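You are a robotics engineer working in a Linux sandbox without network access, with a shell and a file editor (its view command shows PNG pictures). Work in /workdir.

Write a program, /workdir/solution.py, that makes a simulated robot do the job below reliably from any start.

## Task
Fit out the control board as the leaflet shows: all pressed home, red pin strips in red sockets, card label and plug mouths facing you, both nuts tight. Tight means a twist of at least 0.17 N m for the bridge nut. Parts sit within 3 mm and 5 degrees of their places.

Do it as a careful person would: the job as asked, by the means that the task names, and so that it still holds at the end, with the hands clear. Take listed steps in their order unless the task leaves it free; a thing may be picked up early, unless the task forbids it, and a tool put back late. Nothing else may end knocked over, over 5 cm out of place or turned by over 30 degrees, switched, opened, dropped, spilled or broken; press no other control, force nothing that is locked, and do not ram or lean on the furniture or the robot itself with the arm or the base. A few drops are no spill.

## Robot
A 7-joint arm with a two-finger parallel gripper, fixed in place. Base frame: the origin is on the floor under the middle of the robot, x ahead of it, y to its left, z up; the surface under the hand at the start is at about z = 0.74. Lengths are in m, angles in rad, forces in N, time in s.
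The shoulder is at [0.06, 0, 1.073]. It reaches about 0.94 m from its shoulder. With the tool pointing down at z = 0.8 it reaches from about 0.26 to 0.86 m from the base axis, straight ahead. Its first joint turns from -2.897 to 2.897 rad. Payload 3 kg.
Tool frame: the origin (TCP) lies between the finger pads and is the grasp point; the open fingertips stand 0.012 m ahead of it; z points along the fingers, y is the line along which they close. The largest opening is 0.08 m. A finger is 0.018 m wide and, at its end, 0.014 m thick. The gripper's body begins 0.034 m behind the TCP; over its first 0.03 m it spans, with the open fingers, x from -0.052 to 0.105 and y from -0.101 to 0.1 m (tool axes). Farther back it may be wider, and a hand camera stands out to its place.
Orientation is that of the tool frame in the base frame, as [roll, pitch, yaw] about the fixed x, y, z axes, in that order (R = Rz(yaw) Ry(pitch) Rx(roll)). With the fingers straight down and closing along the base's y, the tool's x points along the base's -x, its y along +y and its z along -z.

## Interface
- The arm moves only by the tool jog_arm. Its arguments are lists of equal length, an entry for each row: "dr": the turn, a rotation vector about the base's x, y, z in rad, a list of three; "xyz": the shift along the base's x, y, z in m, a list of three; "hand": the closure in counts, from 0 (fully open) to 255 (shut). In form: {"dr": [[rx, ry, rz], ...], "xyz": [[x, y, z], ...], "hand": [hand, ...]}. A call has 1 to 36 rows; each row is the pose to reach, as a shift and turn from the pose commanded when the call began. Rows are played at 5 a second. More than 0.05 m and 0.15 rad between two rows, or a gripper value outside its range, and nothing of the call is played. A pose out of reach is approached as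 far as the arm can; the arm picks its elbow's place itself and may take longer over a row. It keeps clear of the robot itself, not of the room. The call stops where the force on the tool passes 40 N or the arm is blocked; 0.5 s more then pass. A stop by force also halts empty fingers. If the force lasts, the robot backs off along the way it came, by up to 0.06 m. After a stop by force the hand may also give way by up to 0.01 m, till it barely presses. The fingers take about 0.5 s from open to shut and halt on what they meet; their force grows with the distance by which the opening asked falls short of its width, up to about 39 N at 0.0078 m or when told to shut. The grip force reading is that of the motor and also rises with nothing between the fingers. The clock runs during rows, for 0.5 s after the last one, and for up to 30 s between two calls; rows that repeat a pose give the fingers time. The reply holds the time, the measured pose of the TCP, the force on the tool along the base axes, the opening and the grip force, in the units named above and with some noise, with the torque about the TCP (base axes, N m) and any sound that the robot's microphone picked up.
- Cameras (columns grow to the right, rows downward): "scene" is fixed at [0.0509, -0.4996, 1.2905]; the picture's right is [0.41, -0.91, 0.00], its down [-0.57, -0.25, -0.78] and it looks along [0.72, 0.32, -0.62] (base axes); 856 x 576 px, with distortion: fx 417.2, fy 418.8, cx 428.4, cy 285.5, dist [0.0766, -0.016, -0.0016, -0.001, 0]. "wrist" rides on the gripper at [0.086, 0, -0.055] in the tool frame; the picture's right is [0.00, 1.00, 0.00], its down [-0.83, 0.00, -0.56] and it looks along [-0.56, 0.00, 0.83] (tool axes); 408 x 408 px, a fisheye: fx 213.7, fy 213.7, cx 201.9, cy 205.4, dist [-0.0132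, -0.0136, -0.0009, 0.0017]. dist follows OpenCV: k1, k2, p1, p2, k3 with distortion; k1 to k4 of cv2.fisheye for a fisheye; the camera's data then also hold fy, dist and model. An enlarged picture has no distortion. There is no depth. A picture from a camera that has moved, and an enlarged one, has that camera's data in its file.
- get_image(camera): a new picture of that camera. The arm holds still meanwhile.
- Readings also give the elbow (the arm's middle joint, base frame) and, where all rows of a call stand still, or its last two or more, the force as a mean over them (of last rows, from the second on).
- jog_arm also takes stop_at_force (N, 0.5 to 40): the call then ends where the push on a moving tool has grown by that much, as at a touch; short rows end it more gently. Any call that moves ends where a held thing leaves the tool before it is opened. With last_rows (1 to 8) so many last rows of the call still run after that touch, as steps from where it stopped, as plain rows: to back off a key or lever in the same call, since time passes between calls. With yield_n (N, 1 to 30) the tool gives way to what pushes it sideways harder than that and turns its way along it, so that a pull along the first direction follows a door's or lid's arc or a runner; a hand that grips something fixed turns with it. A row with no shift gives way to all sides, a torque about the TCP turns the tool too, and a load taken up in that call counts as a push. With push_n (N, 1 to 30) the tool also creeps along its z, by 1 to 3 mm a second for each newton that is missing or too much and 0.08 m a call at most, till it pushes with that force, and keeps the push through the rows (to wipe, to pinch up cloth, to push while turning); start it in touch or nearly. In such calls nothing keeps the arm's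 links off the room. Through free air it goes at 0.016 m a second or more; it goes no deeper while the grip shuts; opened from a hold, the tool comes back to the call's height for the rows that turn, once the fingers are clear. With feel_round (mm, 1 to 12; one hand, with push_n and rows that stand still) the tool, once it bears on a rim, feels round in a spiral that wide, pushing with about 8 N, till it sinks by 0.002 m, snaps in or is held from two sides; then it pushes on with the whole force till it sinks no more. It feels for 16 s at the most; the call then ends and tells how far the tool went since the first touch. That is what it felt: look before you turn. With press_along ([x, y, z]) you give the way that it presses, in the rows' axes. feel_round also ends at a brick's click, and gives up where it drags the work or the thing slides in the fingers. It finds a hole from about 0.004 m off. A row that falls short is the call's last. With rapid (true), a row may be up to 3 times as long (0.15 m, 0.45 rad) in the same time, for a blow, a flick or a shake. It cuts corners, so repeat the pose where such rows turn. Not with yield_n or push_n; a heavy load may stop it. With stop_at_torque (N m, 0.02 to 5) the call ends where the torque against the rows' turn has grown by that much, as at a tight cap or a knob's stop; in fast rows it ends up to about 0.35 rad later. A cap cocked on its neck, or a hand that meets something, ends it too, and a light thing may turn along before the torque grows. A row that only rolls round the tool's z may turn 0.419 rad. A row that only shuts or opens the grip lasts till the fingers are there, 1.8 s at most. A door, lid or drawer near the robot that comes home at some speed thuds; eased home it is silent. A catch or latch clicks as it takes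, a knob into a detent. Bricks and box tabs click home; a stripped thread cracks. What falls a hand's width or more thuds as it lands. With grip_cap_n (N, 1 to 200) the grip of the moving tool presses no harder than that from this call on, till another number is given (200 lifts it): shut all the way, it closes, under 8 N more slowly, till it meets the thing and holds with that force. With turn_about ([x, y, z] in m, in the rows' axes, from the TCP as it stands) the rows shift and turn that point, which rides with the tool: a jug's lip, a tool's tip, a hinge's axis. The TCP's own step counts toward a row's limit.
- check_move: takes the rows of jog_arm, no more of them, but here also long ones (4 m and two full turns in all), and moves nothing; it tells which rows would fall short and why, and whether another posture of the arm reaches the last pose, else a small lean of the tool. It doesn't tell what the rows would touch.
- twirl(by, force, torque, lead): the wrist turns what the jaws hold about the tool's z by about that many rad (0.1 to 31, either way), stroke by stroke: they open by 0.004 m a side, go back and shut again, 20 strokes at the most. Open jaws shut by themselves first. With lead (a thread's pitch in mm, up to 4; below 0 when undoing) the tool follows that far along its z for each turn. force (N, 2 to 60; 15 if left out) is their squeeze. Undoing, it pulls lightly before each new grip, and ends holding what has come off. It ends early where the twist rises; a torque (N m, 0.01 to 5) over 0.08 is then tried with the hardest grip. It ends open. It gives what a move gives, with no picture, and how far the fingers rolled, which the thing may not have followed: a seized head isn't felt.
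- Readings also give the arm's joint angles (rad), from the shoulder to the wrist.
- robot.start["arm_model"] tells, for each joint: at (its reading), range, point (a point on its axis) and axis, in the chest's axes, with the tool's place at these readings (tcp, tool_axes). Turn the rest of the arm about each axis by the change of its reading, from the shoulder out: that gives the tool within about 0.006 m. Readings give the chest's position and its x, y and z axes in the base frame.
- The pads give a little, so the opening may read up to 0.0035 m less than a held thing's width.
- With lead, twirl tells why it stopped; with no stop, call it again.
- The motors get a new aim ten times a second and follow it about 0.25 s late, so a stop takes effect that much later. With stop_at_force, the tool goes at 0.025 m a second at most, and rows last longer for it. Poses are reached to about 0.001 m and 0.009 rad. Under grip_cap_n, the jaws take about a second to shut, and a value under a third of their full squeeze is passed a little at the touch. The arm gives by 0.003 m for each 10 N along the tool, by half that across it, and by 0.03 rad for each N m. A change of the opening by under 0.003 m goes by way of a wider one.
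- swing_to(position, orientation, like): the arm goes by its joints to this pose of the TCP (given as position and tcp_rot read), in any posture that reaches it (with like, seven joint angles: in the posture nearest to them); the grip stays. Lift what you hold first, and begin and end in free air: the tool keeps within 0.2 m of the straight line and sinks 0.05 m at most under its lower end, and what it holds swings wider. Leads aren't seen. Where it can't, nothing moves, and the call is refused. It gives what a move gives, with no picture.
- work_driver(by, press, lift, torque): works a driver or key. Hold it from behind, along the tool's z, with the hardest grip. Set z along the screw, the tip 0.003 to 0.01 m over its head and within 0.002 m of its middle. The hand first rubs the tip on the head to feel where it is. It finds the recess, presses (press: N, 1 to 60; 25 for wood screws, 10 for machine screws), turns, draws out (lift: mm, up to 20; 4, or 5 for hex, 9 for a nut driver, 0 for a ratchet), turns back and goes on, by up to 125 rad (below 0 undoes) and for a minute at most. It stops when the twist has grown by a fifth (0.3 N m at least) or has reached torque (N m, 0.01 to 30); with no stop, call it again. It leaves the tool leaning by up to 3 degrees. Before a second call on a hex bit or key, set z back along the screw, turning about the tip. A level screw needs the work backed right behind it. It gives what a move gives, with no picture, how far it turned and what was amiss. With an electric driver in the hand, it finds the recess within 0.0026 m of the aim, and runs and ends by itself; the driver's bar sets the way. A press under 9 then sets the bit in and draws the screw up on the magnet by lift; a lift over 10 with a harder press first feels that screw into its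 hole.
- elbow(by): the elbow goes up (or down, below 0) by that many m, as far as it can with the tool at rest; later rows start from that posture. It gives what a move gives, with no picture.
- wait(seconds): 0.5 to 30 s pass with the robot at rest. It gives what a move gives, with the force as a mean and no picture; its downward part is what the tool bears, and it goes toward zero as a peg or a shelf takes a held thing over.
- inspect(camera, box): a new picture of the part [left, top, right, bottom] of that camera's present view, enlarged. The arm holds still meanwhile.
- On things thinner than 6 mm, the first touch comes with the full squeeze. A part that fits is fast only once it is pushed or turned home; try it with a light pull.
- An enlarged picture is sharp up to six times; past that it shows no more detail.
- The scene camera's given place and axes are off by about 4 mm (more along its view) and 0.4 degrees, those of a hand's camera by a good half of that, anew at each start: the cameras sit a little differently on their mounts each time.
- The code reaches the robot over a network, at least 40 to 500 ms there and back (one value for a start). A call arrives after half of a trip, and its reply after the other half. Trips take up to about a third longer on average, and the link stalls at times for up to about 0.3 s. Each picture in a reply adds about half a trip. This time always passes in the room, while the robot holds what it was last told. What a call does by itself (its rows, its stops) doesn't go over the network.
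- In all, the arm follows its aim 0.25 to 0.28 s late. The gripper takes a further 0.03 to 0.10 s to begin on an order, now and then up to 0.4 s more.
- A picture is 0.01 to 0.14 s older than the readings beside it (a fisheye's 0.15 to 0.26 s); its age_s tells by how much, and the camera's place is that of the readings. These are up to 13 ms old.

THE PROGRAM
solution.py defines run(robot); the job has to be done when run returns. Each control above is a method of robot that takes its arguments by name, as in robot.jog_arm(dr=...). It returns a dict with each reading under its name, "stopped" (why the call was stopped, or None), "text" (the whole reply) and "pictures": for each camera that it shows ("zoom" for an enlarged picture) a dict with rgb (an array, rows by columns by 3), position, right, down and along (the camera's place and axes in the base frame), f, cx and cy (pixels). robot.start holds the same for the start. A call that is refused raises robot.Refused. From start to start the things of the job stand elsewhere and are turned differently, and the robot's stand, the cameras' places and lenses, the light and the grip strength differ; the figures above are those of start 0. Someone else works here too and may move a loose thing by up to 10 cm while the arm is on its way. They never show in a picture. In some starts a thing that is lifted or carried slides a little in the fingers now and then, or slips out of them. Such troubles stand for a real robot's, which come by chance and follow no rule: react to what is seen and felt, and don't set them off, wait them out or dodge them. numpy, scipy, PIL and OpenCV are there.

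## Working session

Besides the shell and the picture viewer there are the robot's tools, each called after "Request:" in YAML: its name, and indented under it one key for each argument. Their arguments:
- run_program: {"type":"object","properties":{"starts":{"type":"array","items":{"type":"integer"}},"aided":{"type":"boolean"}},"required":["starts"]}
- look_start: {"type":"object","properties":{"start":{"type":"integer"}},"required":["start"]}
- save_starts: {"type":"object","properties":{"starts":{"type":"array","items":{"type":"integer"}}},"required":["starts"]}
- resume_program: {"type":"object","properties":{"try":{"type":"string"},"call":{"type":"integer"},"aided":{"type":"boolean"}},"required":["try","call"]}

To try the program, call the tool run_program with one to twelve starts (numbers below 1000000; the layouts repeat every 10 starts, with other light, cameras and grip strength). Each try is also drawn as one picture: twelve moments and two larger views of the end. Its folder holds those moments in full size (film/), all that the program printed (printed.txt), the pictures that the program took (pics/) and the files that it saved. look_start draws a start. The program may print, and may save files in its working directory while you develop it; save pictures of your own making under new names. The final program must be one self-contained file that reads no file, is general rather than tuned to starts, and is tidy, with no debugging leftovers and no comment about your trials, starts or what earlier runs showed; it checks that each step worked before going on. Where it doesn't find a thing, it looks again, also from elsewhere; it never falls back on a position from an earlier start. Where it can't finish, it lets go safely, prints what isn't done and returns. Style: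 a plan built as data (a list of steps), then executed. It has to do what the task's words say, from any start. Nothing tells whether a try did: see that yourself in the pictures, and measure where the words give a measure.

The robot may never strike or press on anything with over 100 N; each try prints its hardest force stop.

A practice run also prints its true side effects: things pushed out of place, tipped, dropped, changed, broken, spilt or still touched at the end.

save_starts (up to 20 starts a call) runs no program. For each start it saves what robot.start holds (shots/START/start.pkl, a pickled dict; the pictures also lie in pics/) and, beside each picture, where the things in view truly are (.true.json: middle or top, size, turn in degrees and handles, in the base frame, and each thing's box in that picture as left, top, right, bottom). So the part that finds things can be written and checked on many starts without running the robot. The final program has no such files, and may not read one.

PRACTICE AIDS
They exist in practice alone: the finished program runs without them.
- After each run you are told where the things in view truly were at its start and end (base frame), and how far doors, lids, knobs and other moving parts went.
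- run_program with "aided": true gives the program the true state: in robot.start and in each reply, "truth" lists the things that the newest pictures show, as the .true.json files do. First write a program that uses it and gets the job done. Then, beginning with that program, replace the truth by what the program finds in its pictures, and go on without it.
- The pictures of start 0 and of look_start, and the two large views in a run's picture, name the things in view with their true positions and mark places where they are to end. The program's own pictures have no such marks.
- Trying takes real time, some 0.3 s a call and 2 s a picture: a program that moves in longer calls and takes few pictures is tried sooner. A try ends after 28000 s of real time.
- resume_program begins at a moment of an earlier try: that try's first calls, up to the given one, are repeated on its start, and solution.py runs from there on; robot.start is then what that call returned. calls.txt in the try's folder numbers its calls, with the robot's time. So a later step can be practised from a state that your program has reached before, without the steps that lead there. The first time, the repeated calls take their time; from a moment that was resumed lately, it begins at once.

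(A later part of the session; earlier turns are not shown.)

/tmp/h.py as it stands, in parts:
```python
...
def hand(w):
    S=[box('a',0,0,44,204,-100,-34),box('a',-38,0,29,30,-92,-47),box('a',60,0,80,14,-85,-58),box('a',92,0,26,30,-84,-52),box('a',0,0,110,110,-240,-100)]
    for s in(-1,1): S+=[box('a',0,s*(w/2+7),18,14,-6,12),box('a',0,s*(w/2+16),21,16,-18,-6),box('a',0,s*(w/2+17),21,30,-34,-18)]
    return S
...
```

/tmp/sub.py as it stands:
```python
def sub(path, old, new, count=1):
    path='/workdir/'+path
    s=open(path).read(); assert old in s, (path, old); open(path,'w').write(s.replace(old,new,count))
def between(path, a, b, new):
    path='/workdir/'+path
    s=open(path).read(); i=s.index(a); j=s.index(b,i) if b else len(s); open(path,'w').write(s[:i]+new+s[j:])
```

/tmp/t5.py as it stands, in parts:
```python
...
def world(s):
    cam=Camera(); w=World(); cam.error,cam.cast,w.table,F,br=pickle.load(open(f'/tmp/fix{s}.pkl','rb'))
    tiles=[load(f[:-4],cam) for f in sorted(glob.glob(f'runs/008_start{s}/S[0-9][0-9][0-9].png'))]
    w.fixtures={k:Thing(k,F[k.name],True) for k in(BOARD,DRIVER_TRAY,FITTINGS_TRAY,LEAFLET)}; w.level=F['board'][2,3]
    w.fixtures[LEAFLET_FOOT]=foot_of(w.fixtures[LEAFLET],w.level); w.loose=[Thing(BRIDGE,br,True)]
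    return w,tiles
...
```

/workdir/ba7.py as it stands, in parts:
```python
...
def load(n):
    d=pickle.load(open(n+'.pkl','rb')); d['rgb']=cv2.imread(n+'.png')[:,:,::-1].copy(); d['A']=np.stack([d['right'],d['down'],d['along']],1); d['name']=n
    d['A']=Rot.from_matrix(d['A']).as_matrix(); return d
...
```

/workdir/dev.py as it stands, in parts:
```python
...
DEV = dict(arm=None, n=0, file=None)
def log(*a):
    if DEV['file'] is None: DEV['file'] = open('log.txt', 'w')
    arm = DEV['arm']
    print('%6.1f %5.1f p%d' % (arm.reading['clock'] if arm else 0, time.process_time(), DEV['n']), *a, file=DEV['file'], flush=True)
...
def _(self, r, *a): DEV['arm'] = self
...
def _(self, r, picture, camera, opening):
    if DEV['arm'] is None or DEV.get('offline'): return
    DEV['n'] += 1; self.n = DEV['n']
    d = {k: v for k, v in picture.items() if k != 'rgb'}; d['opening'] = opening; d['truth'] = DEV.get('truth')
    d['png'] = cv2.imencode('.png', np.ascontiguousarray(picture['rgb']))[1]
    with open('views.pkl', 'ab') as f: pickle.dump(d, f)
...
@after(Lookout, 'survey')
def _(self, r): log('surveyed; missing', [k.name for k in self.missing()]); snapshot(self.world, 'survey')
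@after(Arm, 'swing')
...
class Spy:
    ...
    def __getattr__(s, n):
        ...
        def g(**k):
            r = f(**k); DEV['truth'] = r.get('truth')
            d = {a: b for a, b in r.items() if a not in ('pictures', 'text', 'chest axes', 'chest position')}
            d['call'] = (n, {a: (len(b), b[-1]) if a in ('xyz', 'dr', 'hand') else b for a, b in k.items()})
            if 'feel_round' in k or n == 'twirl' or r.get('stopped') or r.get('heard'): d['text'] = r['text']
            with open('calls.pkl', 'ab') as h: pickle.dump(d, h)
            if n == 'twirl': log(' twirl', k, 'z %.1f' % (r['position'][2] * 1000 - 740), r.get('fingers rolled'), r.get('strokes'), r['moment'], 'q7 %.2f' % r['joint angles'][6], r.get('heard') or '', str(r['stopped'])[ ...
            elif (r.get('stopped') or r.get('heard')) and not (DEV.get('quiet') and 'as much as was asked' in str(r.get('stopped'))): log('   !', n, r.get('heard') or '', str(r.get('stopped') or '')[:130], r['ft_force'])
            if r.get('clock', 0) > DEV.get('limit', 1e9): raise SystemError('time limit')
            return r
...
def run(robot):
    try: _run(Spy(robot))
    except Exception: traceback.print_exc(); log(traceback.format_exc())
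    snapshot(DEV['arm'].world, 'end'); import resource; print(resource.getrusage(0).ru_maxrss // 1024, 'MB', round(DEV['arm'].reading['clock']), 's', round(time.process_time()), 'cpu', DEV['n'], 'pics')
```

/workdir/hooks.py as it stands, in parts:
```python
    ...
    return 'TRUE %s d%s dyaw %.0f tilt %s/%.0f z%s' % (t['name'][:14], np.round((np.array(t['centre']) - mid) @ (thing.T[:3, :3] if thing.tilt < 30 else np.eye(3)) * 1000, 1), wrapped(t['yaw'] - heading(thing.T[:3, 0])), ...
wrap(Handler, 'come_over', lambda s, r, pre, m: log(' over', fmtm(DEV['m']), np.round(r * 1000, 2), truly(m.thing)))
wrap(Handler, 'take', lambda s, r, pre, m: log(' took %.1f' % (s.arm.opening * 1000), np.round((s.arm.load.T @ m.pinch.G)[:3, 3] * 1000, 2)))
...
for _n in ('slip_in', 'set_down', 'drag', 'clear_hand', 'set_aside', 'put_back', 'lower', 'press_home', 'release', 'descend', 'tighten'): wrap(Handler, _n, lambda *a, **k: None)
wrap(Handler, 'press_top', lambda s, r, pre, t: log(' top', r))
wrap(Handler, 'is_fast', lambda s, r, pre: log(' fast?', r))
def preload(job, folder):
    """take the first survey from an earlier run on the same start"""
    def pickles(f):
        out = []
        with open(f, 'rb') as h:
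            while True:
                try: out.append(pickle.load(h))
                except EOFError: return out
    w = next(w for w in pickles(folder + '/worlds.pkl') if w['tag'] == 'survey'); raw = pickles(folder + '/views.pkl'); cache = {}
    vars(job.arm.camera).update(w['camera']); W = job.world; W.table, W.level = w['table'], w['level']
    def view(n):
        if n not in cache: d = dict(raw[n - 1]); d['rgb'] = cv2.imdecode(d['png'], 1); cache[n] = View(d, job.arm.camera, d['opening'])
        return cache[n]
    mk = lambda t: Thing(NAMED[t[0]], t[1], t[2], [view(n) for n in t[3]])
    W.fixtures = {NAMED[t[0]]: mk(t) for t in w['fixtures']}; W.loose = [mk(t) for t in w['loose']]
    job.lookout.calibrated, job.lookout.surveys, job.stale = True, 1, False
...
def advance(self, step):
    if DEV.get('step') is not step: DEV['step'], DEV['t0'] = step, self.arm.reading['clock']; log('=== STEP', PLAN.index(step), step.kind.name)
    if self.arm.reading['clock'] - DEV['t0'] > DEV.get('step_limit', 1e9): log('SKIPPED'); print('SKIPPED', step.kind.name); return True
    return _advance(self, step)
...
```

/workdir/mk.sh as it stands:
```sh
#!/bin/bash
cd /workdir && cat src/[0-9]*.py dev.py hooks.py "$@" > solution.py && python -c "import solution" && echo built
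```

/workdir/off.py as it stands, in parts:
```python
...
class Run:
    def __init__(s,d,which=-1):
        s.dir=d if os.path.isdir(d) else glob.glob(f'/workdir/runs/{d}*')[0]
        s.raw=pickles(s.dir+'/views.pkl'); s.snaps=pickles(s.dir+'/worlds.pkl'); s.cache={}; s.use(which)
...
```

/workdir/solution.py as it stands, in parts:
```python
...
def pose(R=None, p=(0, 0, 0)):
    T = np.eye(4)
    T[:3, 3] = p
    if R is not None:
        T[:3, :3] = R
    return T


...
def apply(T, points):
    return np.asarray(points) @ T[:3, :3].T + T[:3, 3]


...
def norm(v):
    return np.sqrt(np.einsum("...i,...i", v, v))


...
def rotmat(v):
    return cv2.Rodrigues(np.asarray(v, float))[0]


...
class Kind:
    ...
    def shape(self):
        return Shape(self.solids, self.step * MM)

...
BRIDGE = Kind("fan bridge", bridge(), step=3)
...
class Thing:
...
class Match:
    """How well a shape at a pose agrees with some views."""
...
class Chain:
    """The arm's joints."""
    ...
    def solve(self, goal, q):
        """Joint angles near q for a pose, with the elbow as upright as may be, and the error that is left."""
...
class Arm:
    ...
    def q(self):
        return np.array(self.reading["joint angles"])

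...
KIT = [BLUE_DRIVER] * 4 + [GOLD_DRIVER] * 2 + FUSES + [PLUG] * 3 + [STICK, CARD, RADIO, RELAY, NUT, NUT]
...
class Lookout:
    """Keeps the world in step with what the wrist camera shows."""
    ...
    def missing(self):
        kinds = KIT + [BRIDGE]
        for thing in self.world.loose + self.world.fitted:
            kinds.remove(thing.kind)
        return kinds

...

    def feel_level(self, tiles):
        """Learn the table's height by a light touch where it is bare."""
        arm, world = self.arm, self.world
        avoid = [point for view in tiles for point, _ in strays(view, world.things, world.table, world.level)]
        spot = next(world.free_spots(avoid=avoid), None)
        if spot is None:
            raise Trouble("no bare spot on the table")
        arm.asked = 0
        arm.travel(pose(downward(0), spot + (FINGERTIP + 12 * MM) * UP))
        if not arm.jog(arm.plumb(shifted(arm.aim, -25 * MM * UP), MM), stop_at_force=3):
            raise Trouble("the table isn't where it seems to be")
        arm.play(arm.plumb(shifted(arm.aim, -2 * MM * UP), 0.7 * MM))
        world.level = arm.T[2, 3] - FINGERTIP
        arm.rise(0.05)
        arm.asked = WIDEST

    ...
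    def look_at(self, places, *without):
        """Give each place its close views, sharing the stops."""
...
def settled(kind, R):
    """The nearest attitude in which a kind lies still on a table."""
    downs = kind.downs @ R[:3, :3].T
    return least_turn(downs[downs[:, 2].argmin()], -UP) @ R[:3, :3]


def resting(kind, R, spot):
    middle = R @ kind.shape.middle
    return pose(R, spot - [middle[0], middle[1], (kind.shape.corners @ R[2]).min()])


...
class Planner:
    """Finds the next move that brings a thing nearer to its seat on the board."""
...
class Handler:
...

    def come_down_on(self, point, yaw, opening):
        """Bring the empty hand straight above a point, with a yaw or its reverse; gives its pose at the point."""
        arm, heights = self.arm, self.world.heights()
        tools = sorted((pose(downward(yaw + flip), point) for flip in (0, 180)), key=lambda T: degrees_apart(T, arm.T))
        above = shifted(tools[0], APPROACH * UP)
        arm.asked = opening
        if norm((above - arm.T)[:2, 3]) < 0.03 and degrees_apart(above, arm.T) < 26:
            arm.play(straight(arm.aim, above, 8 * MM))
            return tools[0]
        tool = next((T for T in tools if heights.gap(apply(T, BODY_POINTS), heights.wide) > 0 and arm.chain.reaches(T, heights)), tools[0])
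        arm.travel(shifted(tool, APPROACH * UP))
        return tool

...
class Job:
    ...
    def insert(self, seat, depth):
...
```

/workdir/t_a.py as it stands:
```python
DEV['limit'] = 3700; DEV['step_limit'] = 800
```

```bash
cd /workdir && sleep 120; cat /tmp/pa.txt; pgrep -f p1.py
```

```text
5
   86s
   blue d:tab[x p1>1 a32 c3.4] tab[x p-34>54 a52 c9.0] 14s
   red fu:tab[x p2>0 a49 c2.9] hol[x p51>-36 a16 c7.9] 6s
   blue f:tab[x p2>0 a50 c2.8] hol[x p51>-36 a16 c7.9] 8s
   yellow:drag[ 26. -15.] tab[x p-1>-0 a49 c2.9] hol[x p-33>51 a18 c8.8] 10s
6
   55s
   red fu:tab[x p-0>-0 a50 c2.8] hol[x p51>-36 a16 c7.9] 5s
   blue f:drag[21.  0.] tab[x p1>-0 a49 c2.8] hol[x p51>-36 a16 c7.9] 10s
   yellow:tab[x p-0>0 a49 c4.4] hol[x p51>-36 a16 c7.9] 4s
7
   28s
   blue f:tab[x p0>-6 a42 c3.0] hol[x p51>-36 a16 c7.9] 6s
   yellow:drag[-12. -43.] tab[x p0>0 a49 c2.8] hol[x p51>-36 a16 c7.9] 9s
```

Request:
run_program:
  starts: [20,21,24,25,26,27,28,29]
  aided: true

```text
start 20: the program ran to its end; ended at 340 s after 177 calls; force stops 0; side effects: none; picture: runs/030_start20/film.png
truly, at the start (base frame, m): control board middle [0.656, 0.012, 0.77], turned -86.0 degrees; fan bridge middle [0.581, 0.283, 0.761], turned -90.0 degrees; blue stepper driver middle [0.41, 0.199, 0.751], turned -41.0 degrees; blue stepper driver middle [0.881, 0.336, 0.751], turned 78.0 degrees; blue stepper driver middle [0.473, 0.019, 0.751], turned 152.0 degrees; blue stepper driver middle [0.634, 0.207, 0.755], turned 162.0 degrees; gold stepper driver middle [0.433, 0.237, 0.751], turned 89.0 degrees; gold stepper driver middle [0.865, 0.287, 0.751], turned -120.0 degrees; red fuse middle [0.48, -0.031, 0.742], turned 152.0 degrees; blue fuse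 middle [0.734, -0.468, 0.742], turned -102.0 degrees; yellow fuse middle [0.723, -0.147, 0.742], turned 52.0 degrees; terminal plug middle [0.549, -0.486, 0.751], turned 134.0 degrees; terminal plug middle [0.851, -0.255, 0.751], turned 130.0 degrees; terminal plug middle [0.556, -0.205, 0.755], turned 89.0 degrees; plug-in relay middle [0.441, -0.206, 0.755], turned 69.0 degrees; radio module middle [0.523, 0.099, 0.748], turned -159.0 degrees
truly, at the end (base frame, m): control board middle [0.656, 0.012, 0.77], turned -86.0 degrees; fan bridge middle [0.581, 0.283, 0.761], turned -90.0 degrees; blue stepper driver middle [0.41, 0.199, 0.751], turned -41.0 degrees; blue stepper driver middle [0.881, 0.336, 0.751], turned 78.0 degrees; blue stepper driver middle [0.473, 0.019, 0.751], turned 152.0 degrees; blue stepper driver middle [0.634, 0.207, 0.755], turned 162.0 degrees; gold stepper driver middle [0.433, 0.237, 0.751], turned 89.0 degrees; gold stepper driver middle [0.865, 0.287, 0.751], turned -120.0 degrees; red fuse middle [0.48, -0.031, 0.742], turned 152.0 degrees; blue fuse middle [0.734, -0.468, 0.742], turned -102.0 degrees; yellow fuse middle [0.723, -0.147, 0.742], turned 52.0 degrees; terminal plug middle [0.549, -0.486, 0.751], turned 134.0 degrees; terminal plug middle [0.851, -0.255, 0.751], turned 130.0 degrees; terminal plug middle [0.556, -0.205, 0.755], turned 89.0 degrees; plug-in relay middle [0.441, -0.206, 0.755], turned 69.0 degrees; radio module middle [0.523, 0.099, 0.748], turned -159.0 degrees
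Traceback (most recent call last):
  File "solution.py", line 2575, in run
    try: _run(Spy(robot))
         ~~~~^^^^^^^^^^^^
  File "solution.py", line 2472, in run
    if not job.carry_out(step):
           ~~~~~~~~~~~~~^^^^^^
  File "solution.py", line 2373, in carry_out
    if self.advance(step):
       ~~~~~~~~~~~~^^^^^^
  File "solution.py", line 2624, in advance
    return _advance(self, step)
  File "solution.py", line 2397, in advance
    things, seat = self.candidates(step), self.seat(step)
                   ~~~~~~~~~~~~~~~^^^^^^
  File "solution.py", line 2385, in candidates
    self.lookout.survey(self.hints)
    ~~~~~~~~~~~~~~~~~~~^^^^^^^^^^^^
  File "solution.py", line 2499, in new
    f(self, r, *a, **k); return r
    ~^^^^^^^^^^^^^^^^^^
TypeError: _() takes 2 positional arguments but 3 were given
377 MB 339 s 92 cpu 85 pics

start 21: the program ran to its end; ended at 326 s after 167 calls; force stops 0; side effects: none; picture: runs/030_start21/film.png
truly, at the start (base frame, m): control board middle [0.646, 0.061, 0.77], turned -92.0 degrees; fan bridge middle [0.581, 0.333, 0.761], turned -90.0 degrees; blue stepper driver middle [0.829, 0.296, 0.751], turned 89.0 degrees; blue stepper driver middle [0.768, -0.011, 0.751], turned -17.0 degrees; blue stepper driver middle [0.531, 0.112, 0.751], turned -144.0 degrees; blue stepper driver middle [0.395, 0.245, 0.751], turned 150.0 degrees; gold stepper driver middle [0.754, 0.471, 0.751], turned -13.0 degrees; gold stepper driver middle [0.507, 0.424, 0.75], turned -161.0 degrees; red fuse middle [0.476, -0.273, 0.742], turned -118.0 degrees; blue fuse middle [0.708, -0.241, 0.746], turned -67.0 degrees; yellow fuse middle [0.542, -0.14, 0.746], turned 93.0 degrees; terminal plug middle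 [0.472, 0.083, 0.751], turned -174.0 degrees; terminal plug middle [0.479, -0.008, 0.751], turned 103.0 degrees; terminal plug middle [0.77, -0.074, 0.751], turned 33.0 degrees; plug-in relay middle [0.79, -0.309, 0.755], turned -64.0 degrees; radio module middle [0.732, -0.42, 0.748], turned -138.0 degrees
truly, at the end (base frame, m): control board middle [0.646, 0.061, 0.77], turned -92.0 degrees; fan bridge middle [0.581, 0.333, 0.761], turned -90.0 degrees; blue stepper driver middle [0.768, -0.011, 0.751], turned -17.0 degrees; blue stepper driver middle [0.531, 0.112, 0.751], turned -144.0 degrees; blue stepper driver middle [0.395, 0.245, 0.751], turned 150.0 degrees; gold stepper driver middle [0.754, 0.471, 0.751], turned -13.0 degrees; gold stepper driver middle [0.507, 0.424, 0.75], turned -161.0 degrees; blue fuse middle [0.708, -0.241, 0.746], turned -67.0 degrees; yellow fuse middle [0.542, -0.14, 0.746], turned 93.0 degrees; terminal plug middle [0.472, 0.083, 0.751], turned -174.0 degrees; terminal plug middle [0.479, -0.008, 0.751], turned 103.0 degrees; terminal plug middle [0.77, -0.074, 0.751], turned 33.0 degrees; bridge nut middle [0.637, -0.139, 0.75], turned 143.0 degrees; control board parts tray middle [0.651, 0.333, 0.747], turned -90.0 degrees
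Traceback (most recent call last):
  File "solution.py", line 2575, in run
    try: _run(Spy(robot))
         ~~~~^^^^^^^^^^^^
  File "solution.py", line 2472, in run
    if not job.carry_out(step):
           ~~~~~~~~~~~~~^^^^^^
  File "solution.py", line 2373, in carry_out
    if self.advance(step):
       ~~~~~~~~~~~~^^^^^^
  File "solution.py", line 2624, in advance
    return _advance(self, step)
  File "solution.py", line 2397, in advance
    things, seat = self.candidates(step), self.seat(step)
                   ~~~~~~~~~~~~~~~^^^^^^
  File "solution.py", line 2385, in candidates
    self.lookout.survey(self.hints)
    ~~~~~~~~~~~~~~~~~~~^^^^^^^^^^^^
  File "solution.py", line 2499, in new
    f(self, r, *a, **k); return r
    ~^^^^^^^^^^^^^^^^^^
TypeError: _() takes 2 positional arguments but 3 were given
376 MB 325 s 88 cpu 77 pics

start 24: the program ran to its end; ended at 291 s after 172 calls; force stops 0; side effects: none; picture: runs/030_start24/film.png
truly, at the start (base frame, m): control board middle [0.684, 0.051, 0.77], turned -90.0 degrees; fan bridge middle [0.546, 0.304, 0.76], turned -87.0 degrees; blue stepper driver middle [0.735, 0.231, 0.755], turned 53.0 degrees; blue stepper driver middle [0.867, 0.355, 0.751], turned 33.0 degrees; blue stepper driver middle [0.82, 0.323, 0.751], turned -42.0 degrees; blue stepper driver middle [0.702, 0.536, 0.751], turned 61.0 degrees; gold stepper driver middle [0.536, 0.111, 0.751], turned 140.0 degrees; gold stepper driver middle [0.687, 0.296, 0.755], turned -143.0 degrees; red fuse middle [0.731, -0.09, 0.742], turned 96.0 degrees; blue fuse middle [0.505, 0.012, 0.742], turned -122.0 degrees; yellow fuse middle [0.546, -0.055, 0.742], turned -34.0 degrees; terminal plug middle [0.438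, -0.015, 0.751], turned 130.0 degrees; terminal plug middle [0.617, -0.143, 0.75], turned -92.0 degrees; terminal plug middle [0.678, -0.144, 0.755], turned -120.0 degrees; plug-in relay middle [0.648, -0.409, 0.748], turned -178.0 degrees; radio module middle [0.478, -0.39, 0.748], turned -71.0 degrees
truly, at the end (base frame, m): control board middle [0.684, 0.051, 0.77], turned -90.0 degrees; fan bridge middle [0.546, 0.304, 0.76], turned -87.0 degrees; blue stepper driver middle [0.735, 0.231, 0.755], turned 53.0 degrees; blue stepper driver middle [0.867, 0.355, 0.751], turned 33.0 degrees; blue stepper driver middle [0.82, 0.323, 0.751], turned -42.0 degrees; blue stepper driver middle [0.702, 0.536, 0.751], turned 61.0 degrees; gold stepper driver middle [0.536, 0.111, 0.751], turned 140.0 degrees; gold stepper driver middle [0.687, 0.296, 0.755], turned -143.0 degrees; red fuse middle [0.731, -0.09, 0.742], turned 96.0 degrees; blue fuse middle [0.505, 0.012, 0.742], turned -122.0 degrees; yellow fuse middle [0.546, -0.055, 0.742], turned -34.0 degrees; terminal plug middle [0.438, -0.015, 0.751], turned 130.0 degrees; terminal plug middle [0.617, -0.143, 0.75], turned -92.0 degrees; terminal plug middle [0.678, -0.144, 0.755], turned -120.0 degrees; plug-in relay middle [0.648, -0.409, 0.748], turned -178.0 degrees; radio module middle [0.478, -0.39, 0.748], turned -71.0 degrees
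Traceback (most recent call last):
  File "solution.py", line 2575, in run
    try: _run(Spy(robot))
         ~~~~^^^^^^^^^^^^
  File "solution.py", line 2472, in run
    if not job.carry_out(step):
           ~~~~~~~~~~~~~^^^^^^
  File "solution.py", line 2373, in carry_out
    if self.advance(step):
       ~~~~~~~~~~~~^^^^^^
  File "solution.py", line 2624, in advance
    return _advance(self, step)
  File "solution.py", line 2397, in advance
    things, seat = self.candidates(step), self.seat(step)
                   ~~~~~~~~~~~~~~~^^^^^^
  File "solution.py", line 2385, in candidates
    self.lookout.survey(self.hints)
    ~~~~~~~~~~~~~~~~~~~^^^^^^^^^^^^
  File "solution.py", line 2499, in new
    f(self, r, *a, **k); return r
    ~^^^^^^^^^^^^^^^^^^
TypeError: _() takes 2 positional arguments but 3 were given
381 MB 290 s 90 cpu 91 pics

start 25: the program ran to its end; ended at 297 s after 165 calls; force stops 0; side effects: none; picture: runs/030_start25/film.png
truly, at the start (base frame, m): control board middle [0.662, 0.053, 0.77], turned 88.0 degrees; fan bridge middle [0.518, 0.411, 0.759], turned -45.0 degrees; blue stepper driver middle [0.453, 0.206, 0.751], turned -79.0 degrees; blue stepper driver middle [0.809, 0.287, 0.751], turned 172.0 degrees; blue stepper driver middle [0.747, 0.441, 0.755], turned 73.0 degrees; blue stepper driver middle [0.653, 0.398, 0.751], turned -160.0 degrees; gold stepper driver middle [0.784, 0.195, 0.751], turned 125.0 degrees; gold stepper driver middle [0.849, 0.357, 0.751], turned 159.0 degrees; red fuse middle [0.534, 0.032, 0.742], turned 158.0 degrees; blue fuse middle [0.55, -0.384, 0.742], turned -179.0 degrees; yellow fuse middle [0.791, -0.224, 0.742], turned -175.0 degrees; terminal plug middle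 [0.541, -0.336, 0.755], turned -80.0 degrees; terminal plug middle [0.46, -0.017, 0.751], turned 19.0 degrees; terminal plug middle [0.614, -0.265, 0.755], turned -53.0 degrees; plug-in relay middle [0.511, -0.189, 0.755], turned -29.0 degrees; radio module middle [0.732, -0.327, 0.752], turned -91.0 degrees
truly, at the end (base frame, m): control board middle [0.662, 0.053, 0.77], turned 88.0 degrees; fan bridge middle [0.518, 0.411, 0.759], turned -45.0 degrees; blue stepper driver middle [0.453, 0.206, 0.751], turned -79.0 degrees; blue stepper driver middle [0.809, 0.287, 0.751], turned 172.0 degrees; blue stepper driver middle [0.747, 0.441, 0.755], turned 73.0 degrees; blue stepper driver middle [0.653, 0.398, 0.751], turned -160.0 degrees; gold stepper driver middle [0.784, 0.195, 0.751], turned 125.0 degrees; gold stepper driver middle [0.849, 0.357, 0.751], turned 159.0 degrees; red fuse middle [0.534, 0.032, 0.742], turned 158.0 degrees; blue fuse middle [0.55, -0.384, 0.742], turned -179.0 degrees; yellow fuse middle [0.791, -0.224, 0.742], turned -175.0 degrees; terminal plug middle [0.541, -0.336, 0.755], turned -80.0 degrees; terminal plug middle [0.46, -0.017, 0.751], turned 19.0 degrees; terminal plug middle [0.614, -0.265, 0.755], turned -53.0 degrees; plug-in relay middle [0.511, -0.189, 0.755], turned -29.0 degrees; radio module middle [0.732, -0.327, 0.752], turned -91.0 degrees
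Traceback (most recent call last):
  File "solution.py", line 2575, in run
    try: _run(Spy(robot))
         ~~~~^^^^^^^^^^^^
  File "solution.py", line 2472, in run
    if not job.carry_out(step):
           ~~~~~~~~~~~~~^^^^^^
  File "solution.py", line 2373, in carry_out
    if self.advance(step):
       ~~~~~~~~~~~~^^^^^^
  File "solution.py", line 2624, in advance
    return _advance(self, step)
  File "solution.py", line 2397, in advance
    things, seat = self.candidates(step), self.seat(step)
                   ~~~~~~~~~~~~~~~^^^^^^
  File "solution.py", line 2385, in candidates
    self.lookout.survey(self.hints)
    ~~~~~~~~~~~~~~~~~~~^^^^^^^^^^^^
  File "solution.py", line 2499, in new
    f(self, r, *a, **k); return r
    ~^^^^^^^^^^^^^^^^^^
TypeError: _() takes 2 positional arguments but 3 were given
358 MB 296 s 92 cpu 82 pics

start 26: the program ran to its end; ended at 314 s after 174 calls; force stops 0; side effects: none; picture: runs/030_start26/film.png
truly, at the start (base frame, m): control board middle [0.519, -0.033, 0.77], turned 4.0 degrees; fan bridge middle [0.506, 0.216, 0.754], turned -89.0 degrees; blue stepper driver middle [0.83, 0.312, 0.751], turned 131.0 degrees; blue stepper driver middle [0.742, -0.007, 0.751], turned 14.0 degrees; blue stepper driver middle [0.749, 0.114, 0.751], turned -155.0 degrees; blue stepper driver middle [0.718, 0.166, 0.757], turned -22.0 degrees; gold stepper driver middle [0.594, 0.234, 0.755], turned -134.0 degrees; gold stepper driver middle [0.622, 0.375, 0.755], turned -173.0 degrees; red fuse middle [0.719, 0.051, 0.742], turned 98.0 degrees; blue fuse middle [0.767, -0.245, 0.742], turned -173.0 degrees; yellow fuse middle [0.718, -0.147, 0.742], turned -94.0 degrees; terminal plug middle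 [0.523, -0.38, 0.755], turned -57.0 degrees; terminal plug middle [0.659, 0.08, 0.751], turned -112.0 degrees; terminal plug middle [0.667, -0.307, 0.755], turned 176.0 degrees; plug-in relay middle [0.64, 0.125, 0.755], turned -41.0 degrees; radio module middle [0.512, -0.235, 0.753], turned 104.0 degrees
truly, at the end (base frame, m): control board middle [0.519, -0.033, 0.77], turned 4.0 degrees; fan bridge middle [0.506, 0.216, 0.754], turned -89.0 degrees; blue stepper driver middle [0.83, 0.312, 0.751], turned 131.0 degrees; blue stepper driver middle [0.742, -0.007, 0.751], turned 14.0 degrees; blue stepper driver middle [0.749, 0.114, 0.751], turned -155.0 degrees; blue stepper driver middle [0.718, 0.166, 0.757], turned -22.0 degrees; gold stepper driver middle [0.594, 0.234, 0.755], turned -134.0 degrees; gold stepper driver middle [0.622, 0.375, 0.755], turned -173.0 degrees; red fuse middle [0.719, 0.051, 0.742], turned 98.0 degrees; blue fuse middle [0.767, -0.245, 0.742], turned -173.0 degrees; yellow fuse middle [0.718, -0.147, 0.742], turned -94.0 degrees; terminal plug middle [0.523, -0.38, 0.755], turned -57.0 degrees; terminal plug middle [0.659, 0.08, 0.751], turned -112.0 degrees; terminal plug middle [0.667, -0.307, 0.755], turned 176.0 degrees; plug-in relay middle [0.64, 0.125, 0.755], turned -41.0 degrees; radio module middle [0.512, -0.235, 0.753], turned 104.0 degrees
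Traceback (most recent call last):
  File "solution.py", line 2575, in run
    try: _run(Spy(robot))
         ~~~~^^^^^^^^^^^^
  File "solution.py", line 2472, in run
    if not job.carry_out(step):
           ~~~~~~~~~~~~~^^^^^^
  File "solution.py", line 2373, in carry_out
    if self.advance(step):
       ~~~~~~~~~~~~^^^^^^
  File "solution.py", line 2624, in advance
    return _advance(self, step)
  File "solution.py", line 2397, in advance
    things, seat = self.candidates(step), self.seat(step)
                   ~~~~~~~~~~~~~~~^^^^^^
  File "solution.py", line 2385, in candidates
    self.lookout.survey(self.hints)
    ~~~~~~~~~~~~~~~~~~~^^^^^^^^^^^^
  File "solution.py", line 2499, in new
    f(self, r, *a, **k); return r
    ~^^^^^^^^^^^^^^^^^^
TypeError: _() takes 2 positional arguments but 3 were given
369 MB 314 s 92 cpu 91 pics

start 27: the program ran to its end; ended at 325 s after 195 calls; force stops 0; side effects: none; picture: runs/030_start27/film.png
truly, at the start (base frame, m): control board middle [0.578, 0.009, 0.77], turned -166.0 degrees; fan bridge middle [0.543, 0.258, 0.76], turned -61.0 degrees; blue stepper driver middle [0.789, 0.334, 0.751], turned 133.0 degrees; blue stepper driver middle [0.722, 0.472, 0.751], turned 33.0 degrees; blue stepper driver middle [0.747, 0.144, 0.751], turned -115.0 degrees; blue stepper driver middle [0.705, 0.373, 0.755], turned 49.0 degrees; gold stepper driver middle [0.609, 0.393, 0.755], turned 2.0 degrees; gold stepper driver middle [0.787, 0.114, 0.751], turned -87.0 degrees; red fuse middle [0.686, -0.184, 0.746], turned -180.0 degrees; blue fuse middle [0.642, -0.353, 0.746], turned -40.0 degrees; yellow fuse middle [0.627, -0.178, 0.746], turned 69.0 degrees; terminal plug middle [0.69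, -0.219, 0.755], turned -59.0 degrees; terminal plug middle [0.766, -0.286, 0.755], turned -118.0 degrees; terminal plug middle [0.664, -0.145, 0.751], turned 156.0 degrees; plug-in relay middle [0.684, -0.495, 0.755], turned -116.0 degrees; radio module middle [0.545, -0.178, 0.752], turned -164.0 degrees
truly, at the end (base frame, m): control board middle [0.578, 0.009, 0.77], turned -166.0 degrees; fan bridge middle [0.543, 0.258, 0.76], turned -61.0 degrees; blue stepper driver middle [0.789, 0.334, 0.751], turned 133.0 degrees; blue stepper driver middle [0.722, 0.472, 0.751], turned 33.0 degrees; blue stepper driver middle [0.747, 0.144, 0.751], turned -115.0 degrees; blue stepper driver middle [0.705, 0.373, 0.755], turned 49.0 degrees; gold stepper driver middle [0.609, 0.393, 0.755], turned 2.0 degrees; gold stepper driver middle [0.787, 0.114, 0.751], turned -87.0 degrees; red fuse middle [0.686, -0.184, 0.746], turned -180.0 degrees; blue fuse middle [0.642, -0.353, 0.746], turned -40.0 degrees; yellow fuse middle [0.627, -0.178, 0.746], turned 69.0 degrees; terminal plug middle [0.69, -0.219, 0.755], turned -59.0 degrees; terminal plug middle [0.766, -0.286, 0.755], turned -118.0 degrees; terminal plug middle [0.664, -0.145, 0.751], turned 156.0 degrees; plug-in relay middle [0.684, -0.495, 0.755], turned -116.0 degrees; radio module middle [0.545, -0.178, 0.752], turned -164.0 degrees
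Traceback (most recent call last):
  File "solution.py", line 2575, in run
    try: _run(Spy(robot))
         ~~~~^^^^^^^^^^^^
  File "solution.py", line 2472, in run
    if not job.carry_out(step):
           ~~~~~~~~~~~~~^^^^^^
  File "solution.py", line 2373, in carry_out
    if self.advance(step):
       ~~~~~~~~~~~~^^^^^^
  File "solution.py", line 2624, in advance
    return _advance(self, step)
  File "solution.py", line 2397, in advance
    things, seat = self.candidates(step), self.seat(step)
                   ~~~~~~~~~~~~~~~^^^^^^
  File "solution.py", line 2385, in candidates
    self.lookout.survey(self.hints)
    ~~~~~~~~~~~~~~~~~~~^^^^^^^^^^^^
  File "solution.py", line 2499, in new
    f(self, r, *a, **k); return r
    ~^^^^^^^^^^^^^^^^^^
TypeError: _() takes 2 positional arguments but 3 were given
410 MB 324 s 119 cpu 107 pics

start 28: the program ran to its end; ended at 266 s after 170 calls; force stops 0; side effects: none; picture: runs/030_start28/film.png
truly, at the start (base frame, m): control board middle [0.633, 0.094, 0.77], turned -86.0 degrees; fan bridge middle [0.537, 0.381, 0.759], turned -119.0 degrees; blue stepper driver middle [0.747, 0.344, 0.755], turned 68.0 degrees; blue stepper driver middle [0.44, 0.139, 0.751], turned 72.0 degrees; blue stepper driver middle [0.758, 0.146, 0.751], turned 72.0 degrees; blue stepper driver middle [0.765, 0.304, 0.755], turned 114.0 degrees; gold stepper driver middle [0.66, 0.277, 0.755], turned -19.0 degrees; gold stepper driver middle [0.462, 0.234, 0.751], turned 109.0 degrees; red fuse middle [0.551, -0.295, 0.746], turned 98.0 degrees; blue fuse middle [0.703, -0.112, 0.746], turned -119.0 degrees; yellow fuse middle [0.771, 0.107, 0.742], turned 6.0 degrees; terminal plug middle [0.457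, -0.095, 0.751], turned -42.0 degrees; terminal plug middle [0.873, -0.23, 0.751], turned 42.0 degrees; terminal plug middle [0.707, -0.357, 0.751], turned 95.0 degrees; plug-in relay middle [0.8, -0.179, 0.755], turned -114.0 degrees; radio module middle [0.41, -0.073, 0.748], turned 152.0 degrees
truly, at the end (base frame, m): control board middle [0.633, 0.094, 0.77], turned -86.0 degrees; fan bridge middle [0.537, 0.381, 0.759], turned -119.0 degrees; blue stepper driver middle [0.44, 0.139, 0.751], turned 72.0 degrees; gold stepper driver middle [0.462, 0.234, 0.751], turned 109.0 degrees; red fuse middle [0.551, -0.295, 0.746], turned 98.0 degrees; terminal plug middle [0.457, -0.095, 0.751], turned -42.0 degrees; terminal plug middle [0.873, -0.23, 0.751], turned 42.0 degrees; terminal plug middle [0.707, -0.357, 0.751], turned 95.0 degrees; plug-in relay middle [0.8, -0.179, 0.755], turned -114.0 degrees; radio module middle [0.41, -0.073, 0.748], turned 152.0 degrees; memory card middle [0.582, -0.217, 0.76], turned -90.0 degrees; memory stick middle [0.581, -0.275, 0.764], turned -90.0 degrees; bridge nut middle [0.786, -0.371, 0.746], turned -128.0 degrees; bridge nut middle [0.55, -0.156, 0.75], turned -120.0 degrees; control board fittings tray middle [0.651, -0.187, 0.748], turned -90.0 degrees
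Traceback (most recent call last):
  File "solution.py", line 2575, in run
    try: _run(Spy(robot))
         ~~~~^^^^^^^^^^^^
  File "solution.py", line 2472, in run
    if not job.carry_out(step):
           ~~~~~~~~~~~~~^^^^^^
  File "solution.py", line 2373, in carry_out
    if self.advance(step):
       ~~~~~~~~~~~~^^^^^^
  File "solution.py", line 2624, in advance
    return _advance(self, step)
  File "solution.py", line 2397, in advance
    things, seat = self.candidates(step), self.seat(step)
                   ~~~~~~~~~~~~~~~^^^^^^
  File "solution.py", line 2385, in candidates
    self.lookout.survey(self.hints)
    ~~~~~~~~~~~~~~~~~~~^^^^^^^^^^^^
  File "solution.py", line 2499, in new
    f(self, r, *a, **k); return r
    ~^^^^^^^^^^^^^^^^^^
TypeError: _() takes 2 positional arguments but 3 were given
381 MB 266 s 90 cpu 87 pics

start 29: the program ran to its end; ended at 304 s after 173 calls; force stops 0; side effects: none; picture: runs/030_start29/film.png
truly, at the start (base frame, m): control board middle [0.661, 0.048, 0.77], turned -90.0 degrees; fan bridge middle [0.469, 0.402, 0.747], turned -98.0 degrees; blue stepper driver middle [0.728, 0.435, 0.755], turned -22.0 degrees; blue stepper driver middle [0.568, 0.356, 0.755], turned 66.0 degrees; blue stepper driver middle [0.66, 0.345, 0.755], turned 91.0 degrees; blue stepper driver middle [0.716, 0.393, 0.755], turned 77.0 degrees; gold stepper driver middle [0.655, 0.383, 0.755], turned 97.0 degrees; gold stepper driver middle [0.495, 0.087, 0.751], turned 136.0 degrees; red fuse middle [0.865, -0.275, 0.742], turned 24.0 degrees; blue fuse middle [0.536, -0.29, 0.75], turned 91.0 degrees; yellow fuse middle [0.694, -0.277, 0.746], turned -83.0 degrees; terminal plug middle [0.618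, -0.138, 0.755], turned -69.0 degrees; terminal plug middle [0.559, 0.054, 0.751], turned 92.0 degrees; terminal plug middle [0.771, -0.076, 0.751], turned 61.0 degrees; plug-in relay middle [0.508, -0.131, 0.755], turned 153.0 degrees; radio module middle [0.745, -0.388, 0.75], turned -4.0 degrees
truly, at the end (base frame, m): control board middle [0.661, 0.048, 0.77], turned -90.0 degrees; fan bridge middle [0.469, 0.402, 0.747], turned -98.0 degrees; blue stepper driver middle [0.728, 0.435, 0.755], turned -22.0 degrees; blue stepper driver middle [0.568, 0.356, 0.755], turned 66.0 degrees; blue stepper driver middle [0.66, 0.345, 0.755], turned 91.0 degrees; blue stepper driver middle [0.716, 0.393, 0.755], turned 77.0 degrees; gold stepper driver middle [0.655, 0.383, 0.755], turned 97.0 degrees; gold stepper driver middle [0.495, 0.087, 0.751], turned 136.0 degrees; red fuse middle [0.865, -0.275, 0.742], turned 24.0 degrees; blue fuse middle [0.536, -0.29, 0.75], turned 91.0 degrees; yellow fuse middle [0.694, -0.277, 0.746], turned -83.0 degrees; terminal plug middle [0.618, -0.138, 0.755], turned -69.0 degrees; terminal plug middle [0.559, 0.054, 0.751], turned 92.0 degrees; plug-in relay middle [0.508, -0.131, 0.755], turned 153.0 degrees; radio module middle [0.745, -0.388, 0.75], turned -4.0 degrees; bridge nut middle [0.385, -0.232, 0.746], turned 46.0 degrees
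Traceback (most recent call last):
  File "solution.py", line 2575, in run
    try: _run(Spy(robot))
         ~~~~^^^^^^^^^^^^
  File "solution.py", line 2472, in run
    if not job.carry_out(step):
           ~~~~~~~~~~~~~^^^^^^
  File "solution.py", line 2373, in carry_out
    if self.advance(step):
       ~~~~~~~~~~~~^^^^^^
  File "solution.py", line 2624, in advance
    return _advance(self, step)
  File "solution.py", line 2397, in advance
    things, seat = self.candidates(step), self.seat(step)
                   ~~~~~~~~~~~~~~~^^^^^^
  File "solution.py", line 2385, in candidates
    self.lookout.survey(self.hints)
    ~~~~~~~~~~~~~~~~~~~^^^^^^^^^^^^
  File "solution.py", line 2499, in new
    f(self, r, *a, **k); return r
    ~^^^^^^^^^^^^^^^^^^
TypeError: _() takes 2 positional arguments but 3 were given
365 MB 303 s 91 cpu 89 pics
```

```bash
cd /workdir
python - <<'EOF'
import sys; sys.path.insert(0,'/tmp')
from sub import *
sub('dev.py', "def _(self, r): log('surveyed;", "def _(self, r, *a): log('surveyed;")
sub('hooks.py', "if w['tag'] == 'survey')", "if w['tag'] in ('survey', 'end'))")
EOF
cat > mock.py <<'EOF'
"""flow smoke test of solution.py (dev build) with a kinematic stand-in for the robot; vision is stubbed to agree"""
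import sys, os, pickle, numpy as np, importlib.util, traceback
folder = '/workdir/runs/' + (sys.argv[1] if len(sys.argv) > 1 else '030_start28'); P_FAULT = float(sys.argv[2]) if len(sys.argv) > 2 else 0
d = '/tmp/mock_start' + folder.split('start')[-1]; os.system('rm -rf %s; mkdir -p %s' % (d, d)); os.chdir(d)
spec = importlib.util.spec_from_file_location('S', '/workdir/solution.py'); S = importlib.util.module_from_spec(spec); sys.modules['S'] = S; spec.loader.exec_module(S)
rng = np.random.default_rng(int(sys.argv[3]) if len(sys.argv) > 3 else 0)
start = pickle.load(open('/workdir/shots/0/start.pkl', 'rb'))
class Robot:
    class Refused(Exception): pass
    def __init__(s):
        s.start = start; s.chain = S.Chain(start); s.q = np.array(start['joint angles']); s.clock = 0; s.open = .08; s.tw = 0
        s.T = S.pose(S.Rotation.from_euler('xyz', start['tcp_rot']).as_matrix(), start['position'])
    def reply(s, **k):
        return {'position': s.T[:3, 3].tolist(), 'tcp_rot': S.Rotation.from_matrix(s.T[:3, :3]).as_euler('xyz').tolist(), 'joint angles': s.q.tolist(), 'opening': s.open,
                'ft_force': [0, 0, 0], 'moment': [0, 0, 0], 'clock': s.clock, 'stopped': None, 'text': '', **k}
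    def jog_arm(s, xyz, dr, hand, **o):
        assert 1 <= len(xyz) <= 36
        steps = np.diff([[0] * 3] + xyz, axis=0); assert S.norm(steps).max() <= 0.05, steps
        s.clock += len(xyz) / 5 + 1; T0 = s.T; fn = [f.name for f in traceback.extract_stack()]; H = JOB[0].handler
        for p, r in list(zip(xyz, dr))[::-1][::4][::-1]:
            s.T = S.pose(S.rotmat(r) @ T0[:3, :3], T0[:3, 3] + p); s.q = s.chain.solve(s.T, s.q)[0]
        s.open = .08 * (1 - hand[-1] / 255)
        if H.arm.load or 'take' in fn and 'come_over' not in fn: s.open = max(s.open, H.taken.pinch.width)
        if rng.random() < P_FAULT and 'feel_level' not in fn:
            if H.arm.load and rng.random() < .5: s.open = 0; return s.reply(stopped='the held thing left the tool')
            return s.reply(stopped='force')
        if 'stop_at_force' in o and fn[-4:-2].count('press_top') + ('press_top' in fn and 'come_down_on' not in fn): s.T[2, 3] += .004; return s.reply(stopped='as much as was asked')
        if 'push_n' in o and 'slip_in' in fn and o['push_n'] == 4: s.T[2, 3] -= {'nut': .01, 'fan bridge': .019}.get(H.arm.load.kind.name, .008)
        return s.reply(heard='snap') if o.get('push_n', 0) >= 18 and rng.random() > 10 * P_FAULT else s.reply()
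    def swing_to(s, position, orientation, like):
        s.T = S.pose(S.Rotation.from_euler('xyz', orientation).as_matrix(), position); s.q = np.array(like); return s.reply()
    def twirl(s, **k):
        s.tw += 1; s.open = .036; s.clock += 60; return s.reply(stopped='the twist at the wrist rose to the torque asked for' if s.tw % 3 == 0 else None)
    def inspect(s, camera, box):
        F = s.T @ JOB[0].arm.camera.mount; s.clock += 1
        return s.reply(pictures={'zoom': dict(rgb=np.zeros((64, 64, 3), np.uint8), position=F[:3, 3], right=F[:3, 0], down=F[:3, 1], along=F[:3, 2], f=100, cx=32, cy=32)})
    def wait(s, seconds): return s.reply()
JOB = []; init = S.Job.__init__
def _init(self, robot): init(self, robot); JOB.append(self)
S.Job.__init__ = _init
S.fit = lambda shape, T, *a, **k: T
S._match = lambda shape, T, views, *a: S.Match(T, 500, .9, .9, 200, len(views))
def restock(W):
    H = JOB[0].handler; L = JOB[0].lookout; m = MOVE[0]; k = m.thing.kind
    if k not in L.missing(): return
    T = m.goal if m.way != 'socket' or JOB[0].begun and rng.random() < .5 else m.thing.T
    if m.way == 'table': T = S.resting(k, S.settled(k, T), np.r_[S.apply(T, k.shape.middle)[:2], W.level if k is not S.CARD else T[2, 3] - .001])
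    W.loose.append(S.Thing(k, S.pose(S.settled(k, T), T[:3, 3]), True))
MOVE = [None]; nm = S.Planner.next_move
def next_move(self, *a): MOVE[0] = nm(self, *a); return MOVE[0]
S.Planner.next_move = next_move
survey = S.Lookout.survey
def stub(self, *a):
    if not self.world.fixtures: S.preload(JOB[0], folder)
    else: restock(self.world)
S.Lookout.sweep = lambda self: ([], [])
S.Lookout.refit_fixtures = lambda self, *a: stub(self)
S.Lookout.still_there = lambda *a: True
S.find_bridge = lambda *a: None
S.Lookout.take_stock = lambda self, places: (self.look_at(places), restock(self.world))
S.DEV['limit'] = S.DEV['step_limit'] = 1e9
S.run(Robot())
EOF
./mk.sh t_a.py; ls shots | head -3; time python mock.py 2>&1 | tail -8; time python mock.py 030_start28 0.01 2>&1 | tail -12
cat > /tmp/d4.py <<'EOF'
exec(open('/workdir/off.py').read())
for s in (20,21,24,25,26,27,28,29):
    r=Run('030_start%d'%s); ks=KIT+[BRIDGE]
    for t in r.world.loose: ks.remove(t.kind)
    print(s,[k.name for k in ks])
EOF
python /tmp/d4.py
```

```text
built
0
1
2
                       ~~~~~~~~~~~^^^^^^^
  File "/workdir/solution.py", line 885, in colour_cast
    tint = np.vstack([tints(view.rgb[::8, ::8]).reshape(-1, 2) for view in views])
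    return _nx.concatenate(arrs, 0, dtype=dtype, casting=casting)
           ~~~~~~~~~~~~~~~^^^^^^^^^^^^^^^^^^^^^^^^^^^^^^^^^^^^^^^
ValueError: need at least one array to concatenate
97 MB 0 s 1 cpu 0 pics
    try: r = old(self, *a, **k)
             ~~~^^^^^^^^^^^^^^^
  File "/workdir/solution.py", line 1614, in survey
    self.camera.cast = colour_cast(tiles)
                       ~~~~~~~~~~~^^^^^^^
  File "/workdir/solution.py", line 885, in colour_cast
    tint = np.vstack([tints(view.rgb[::8, ::8]).reshape(-1, 2) for view in views])
    return _nx.concatenate(arrs, 0, dtype=dtype, casting=casting)
           ~~~~~~~~~~~~~~~^^^^^^^^^^^^^^^^^^^^^^^^^^^^^^^^^^^^^^^
ValueError: need at least one array to concatenate
97 MB 0 s 1 cpu 0 pics
20 []
21 []
24 []
25 []
26 []
27 []
28 []
29 []
real	0m1.517s
user	0m1.301s
sys	0m0.126s

real	0m1.607s
user	0m1.305s
sys	0m0.127s
```

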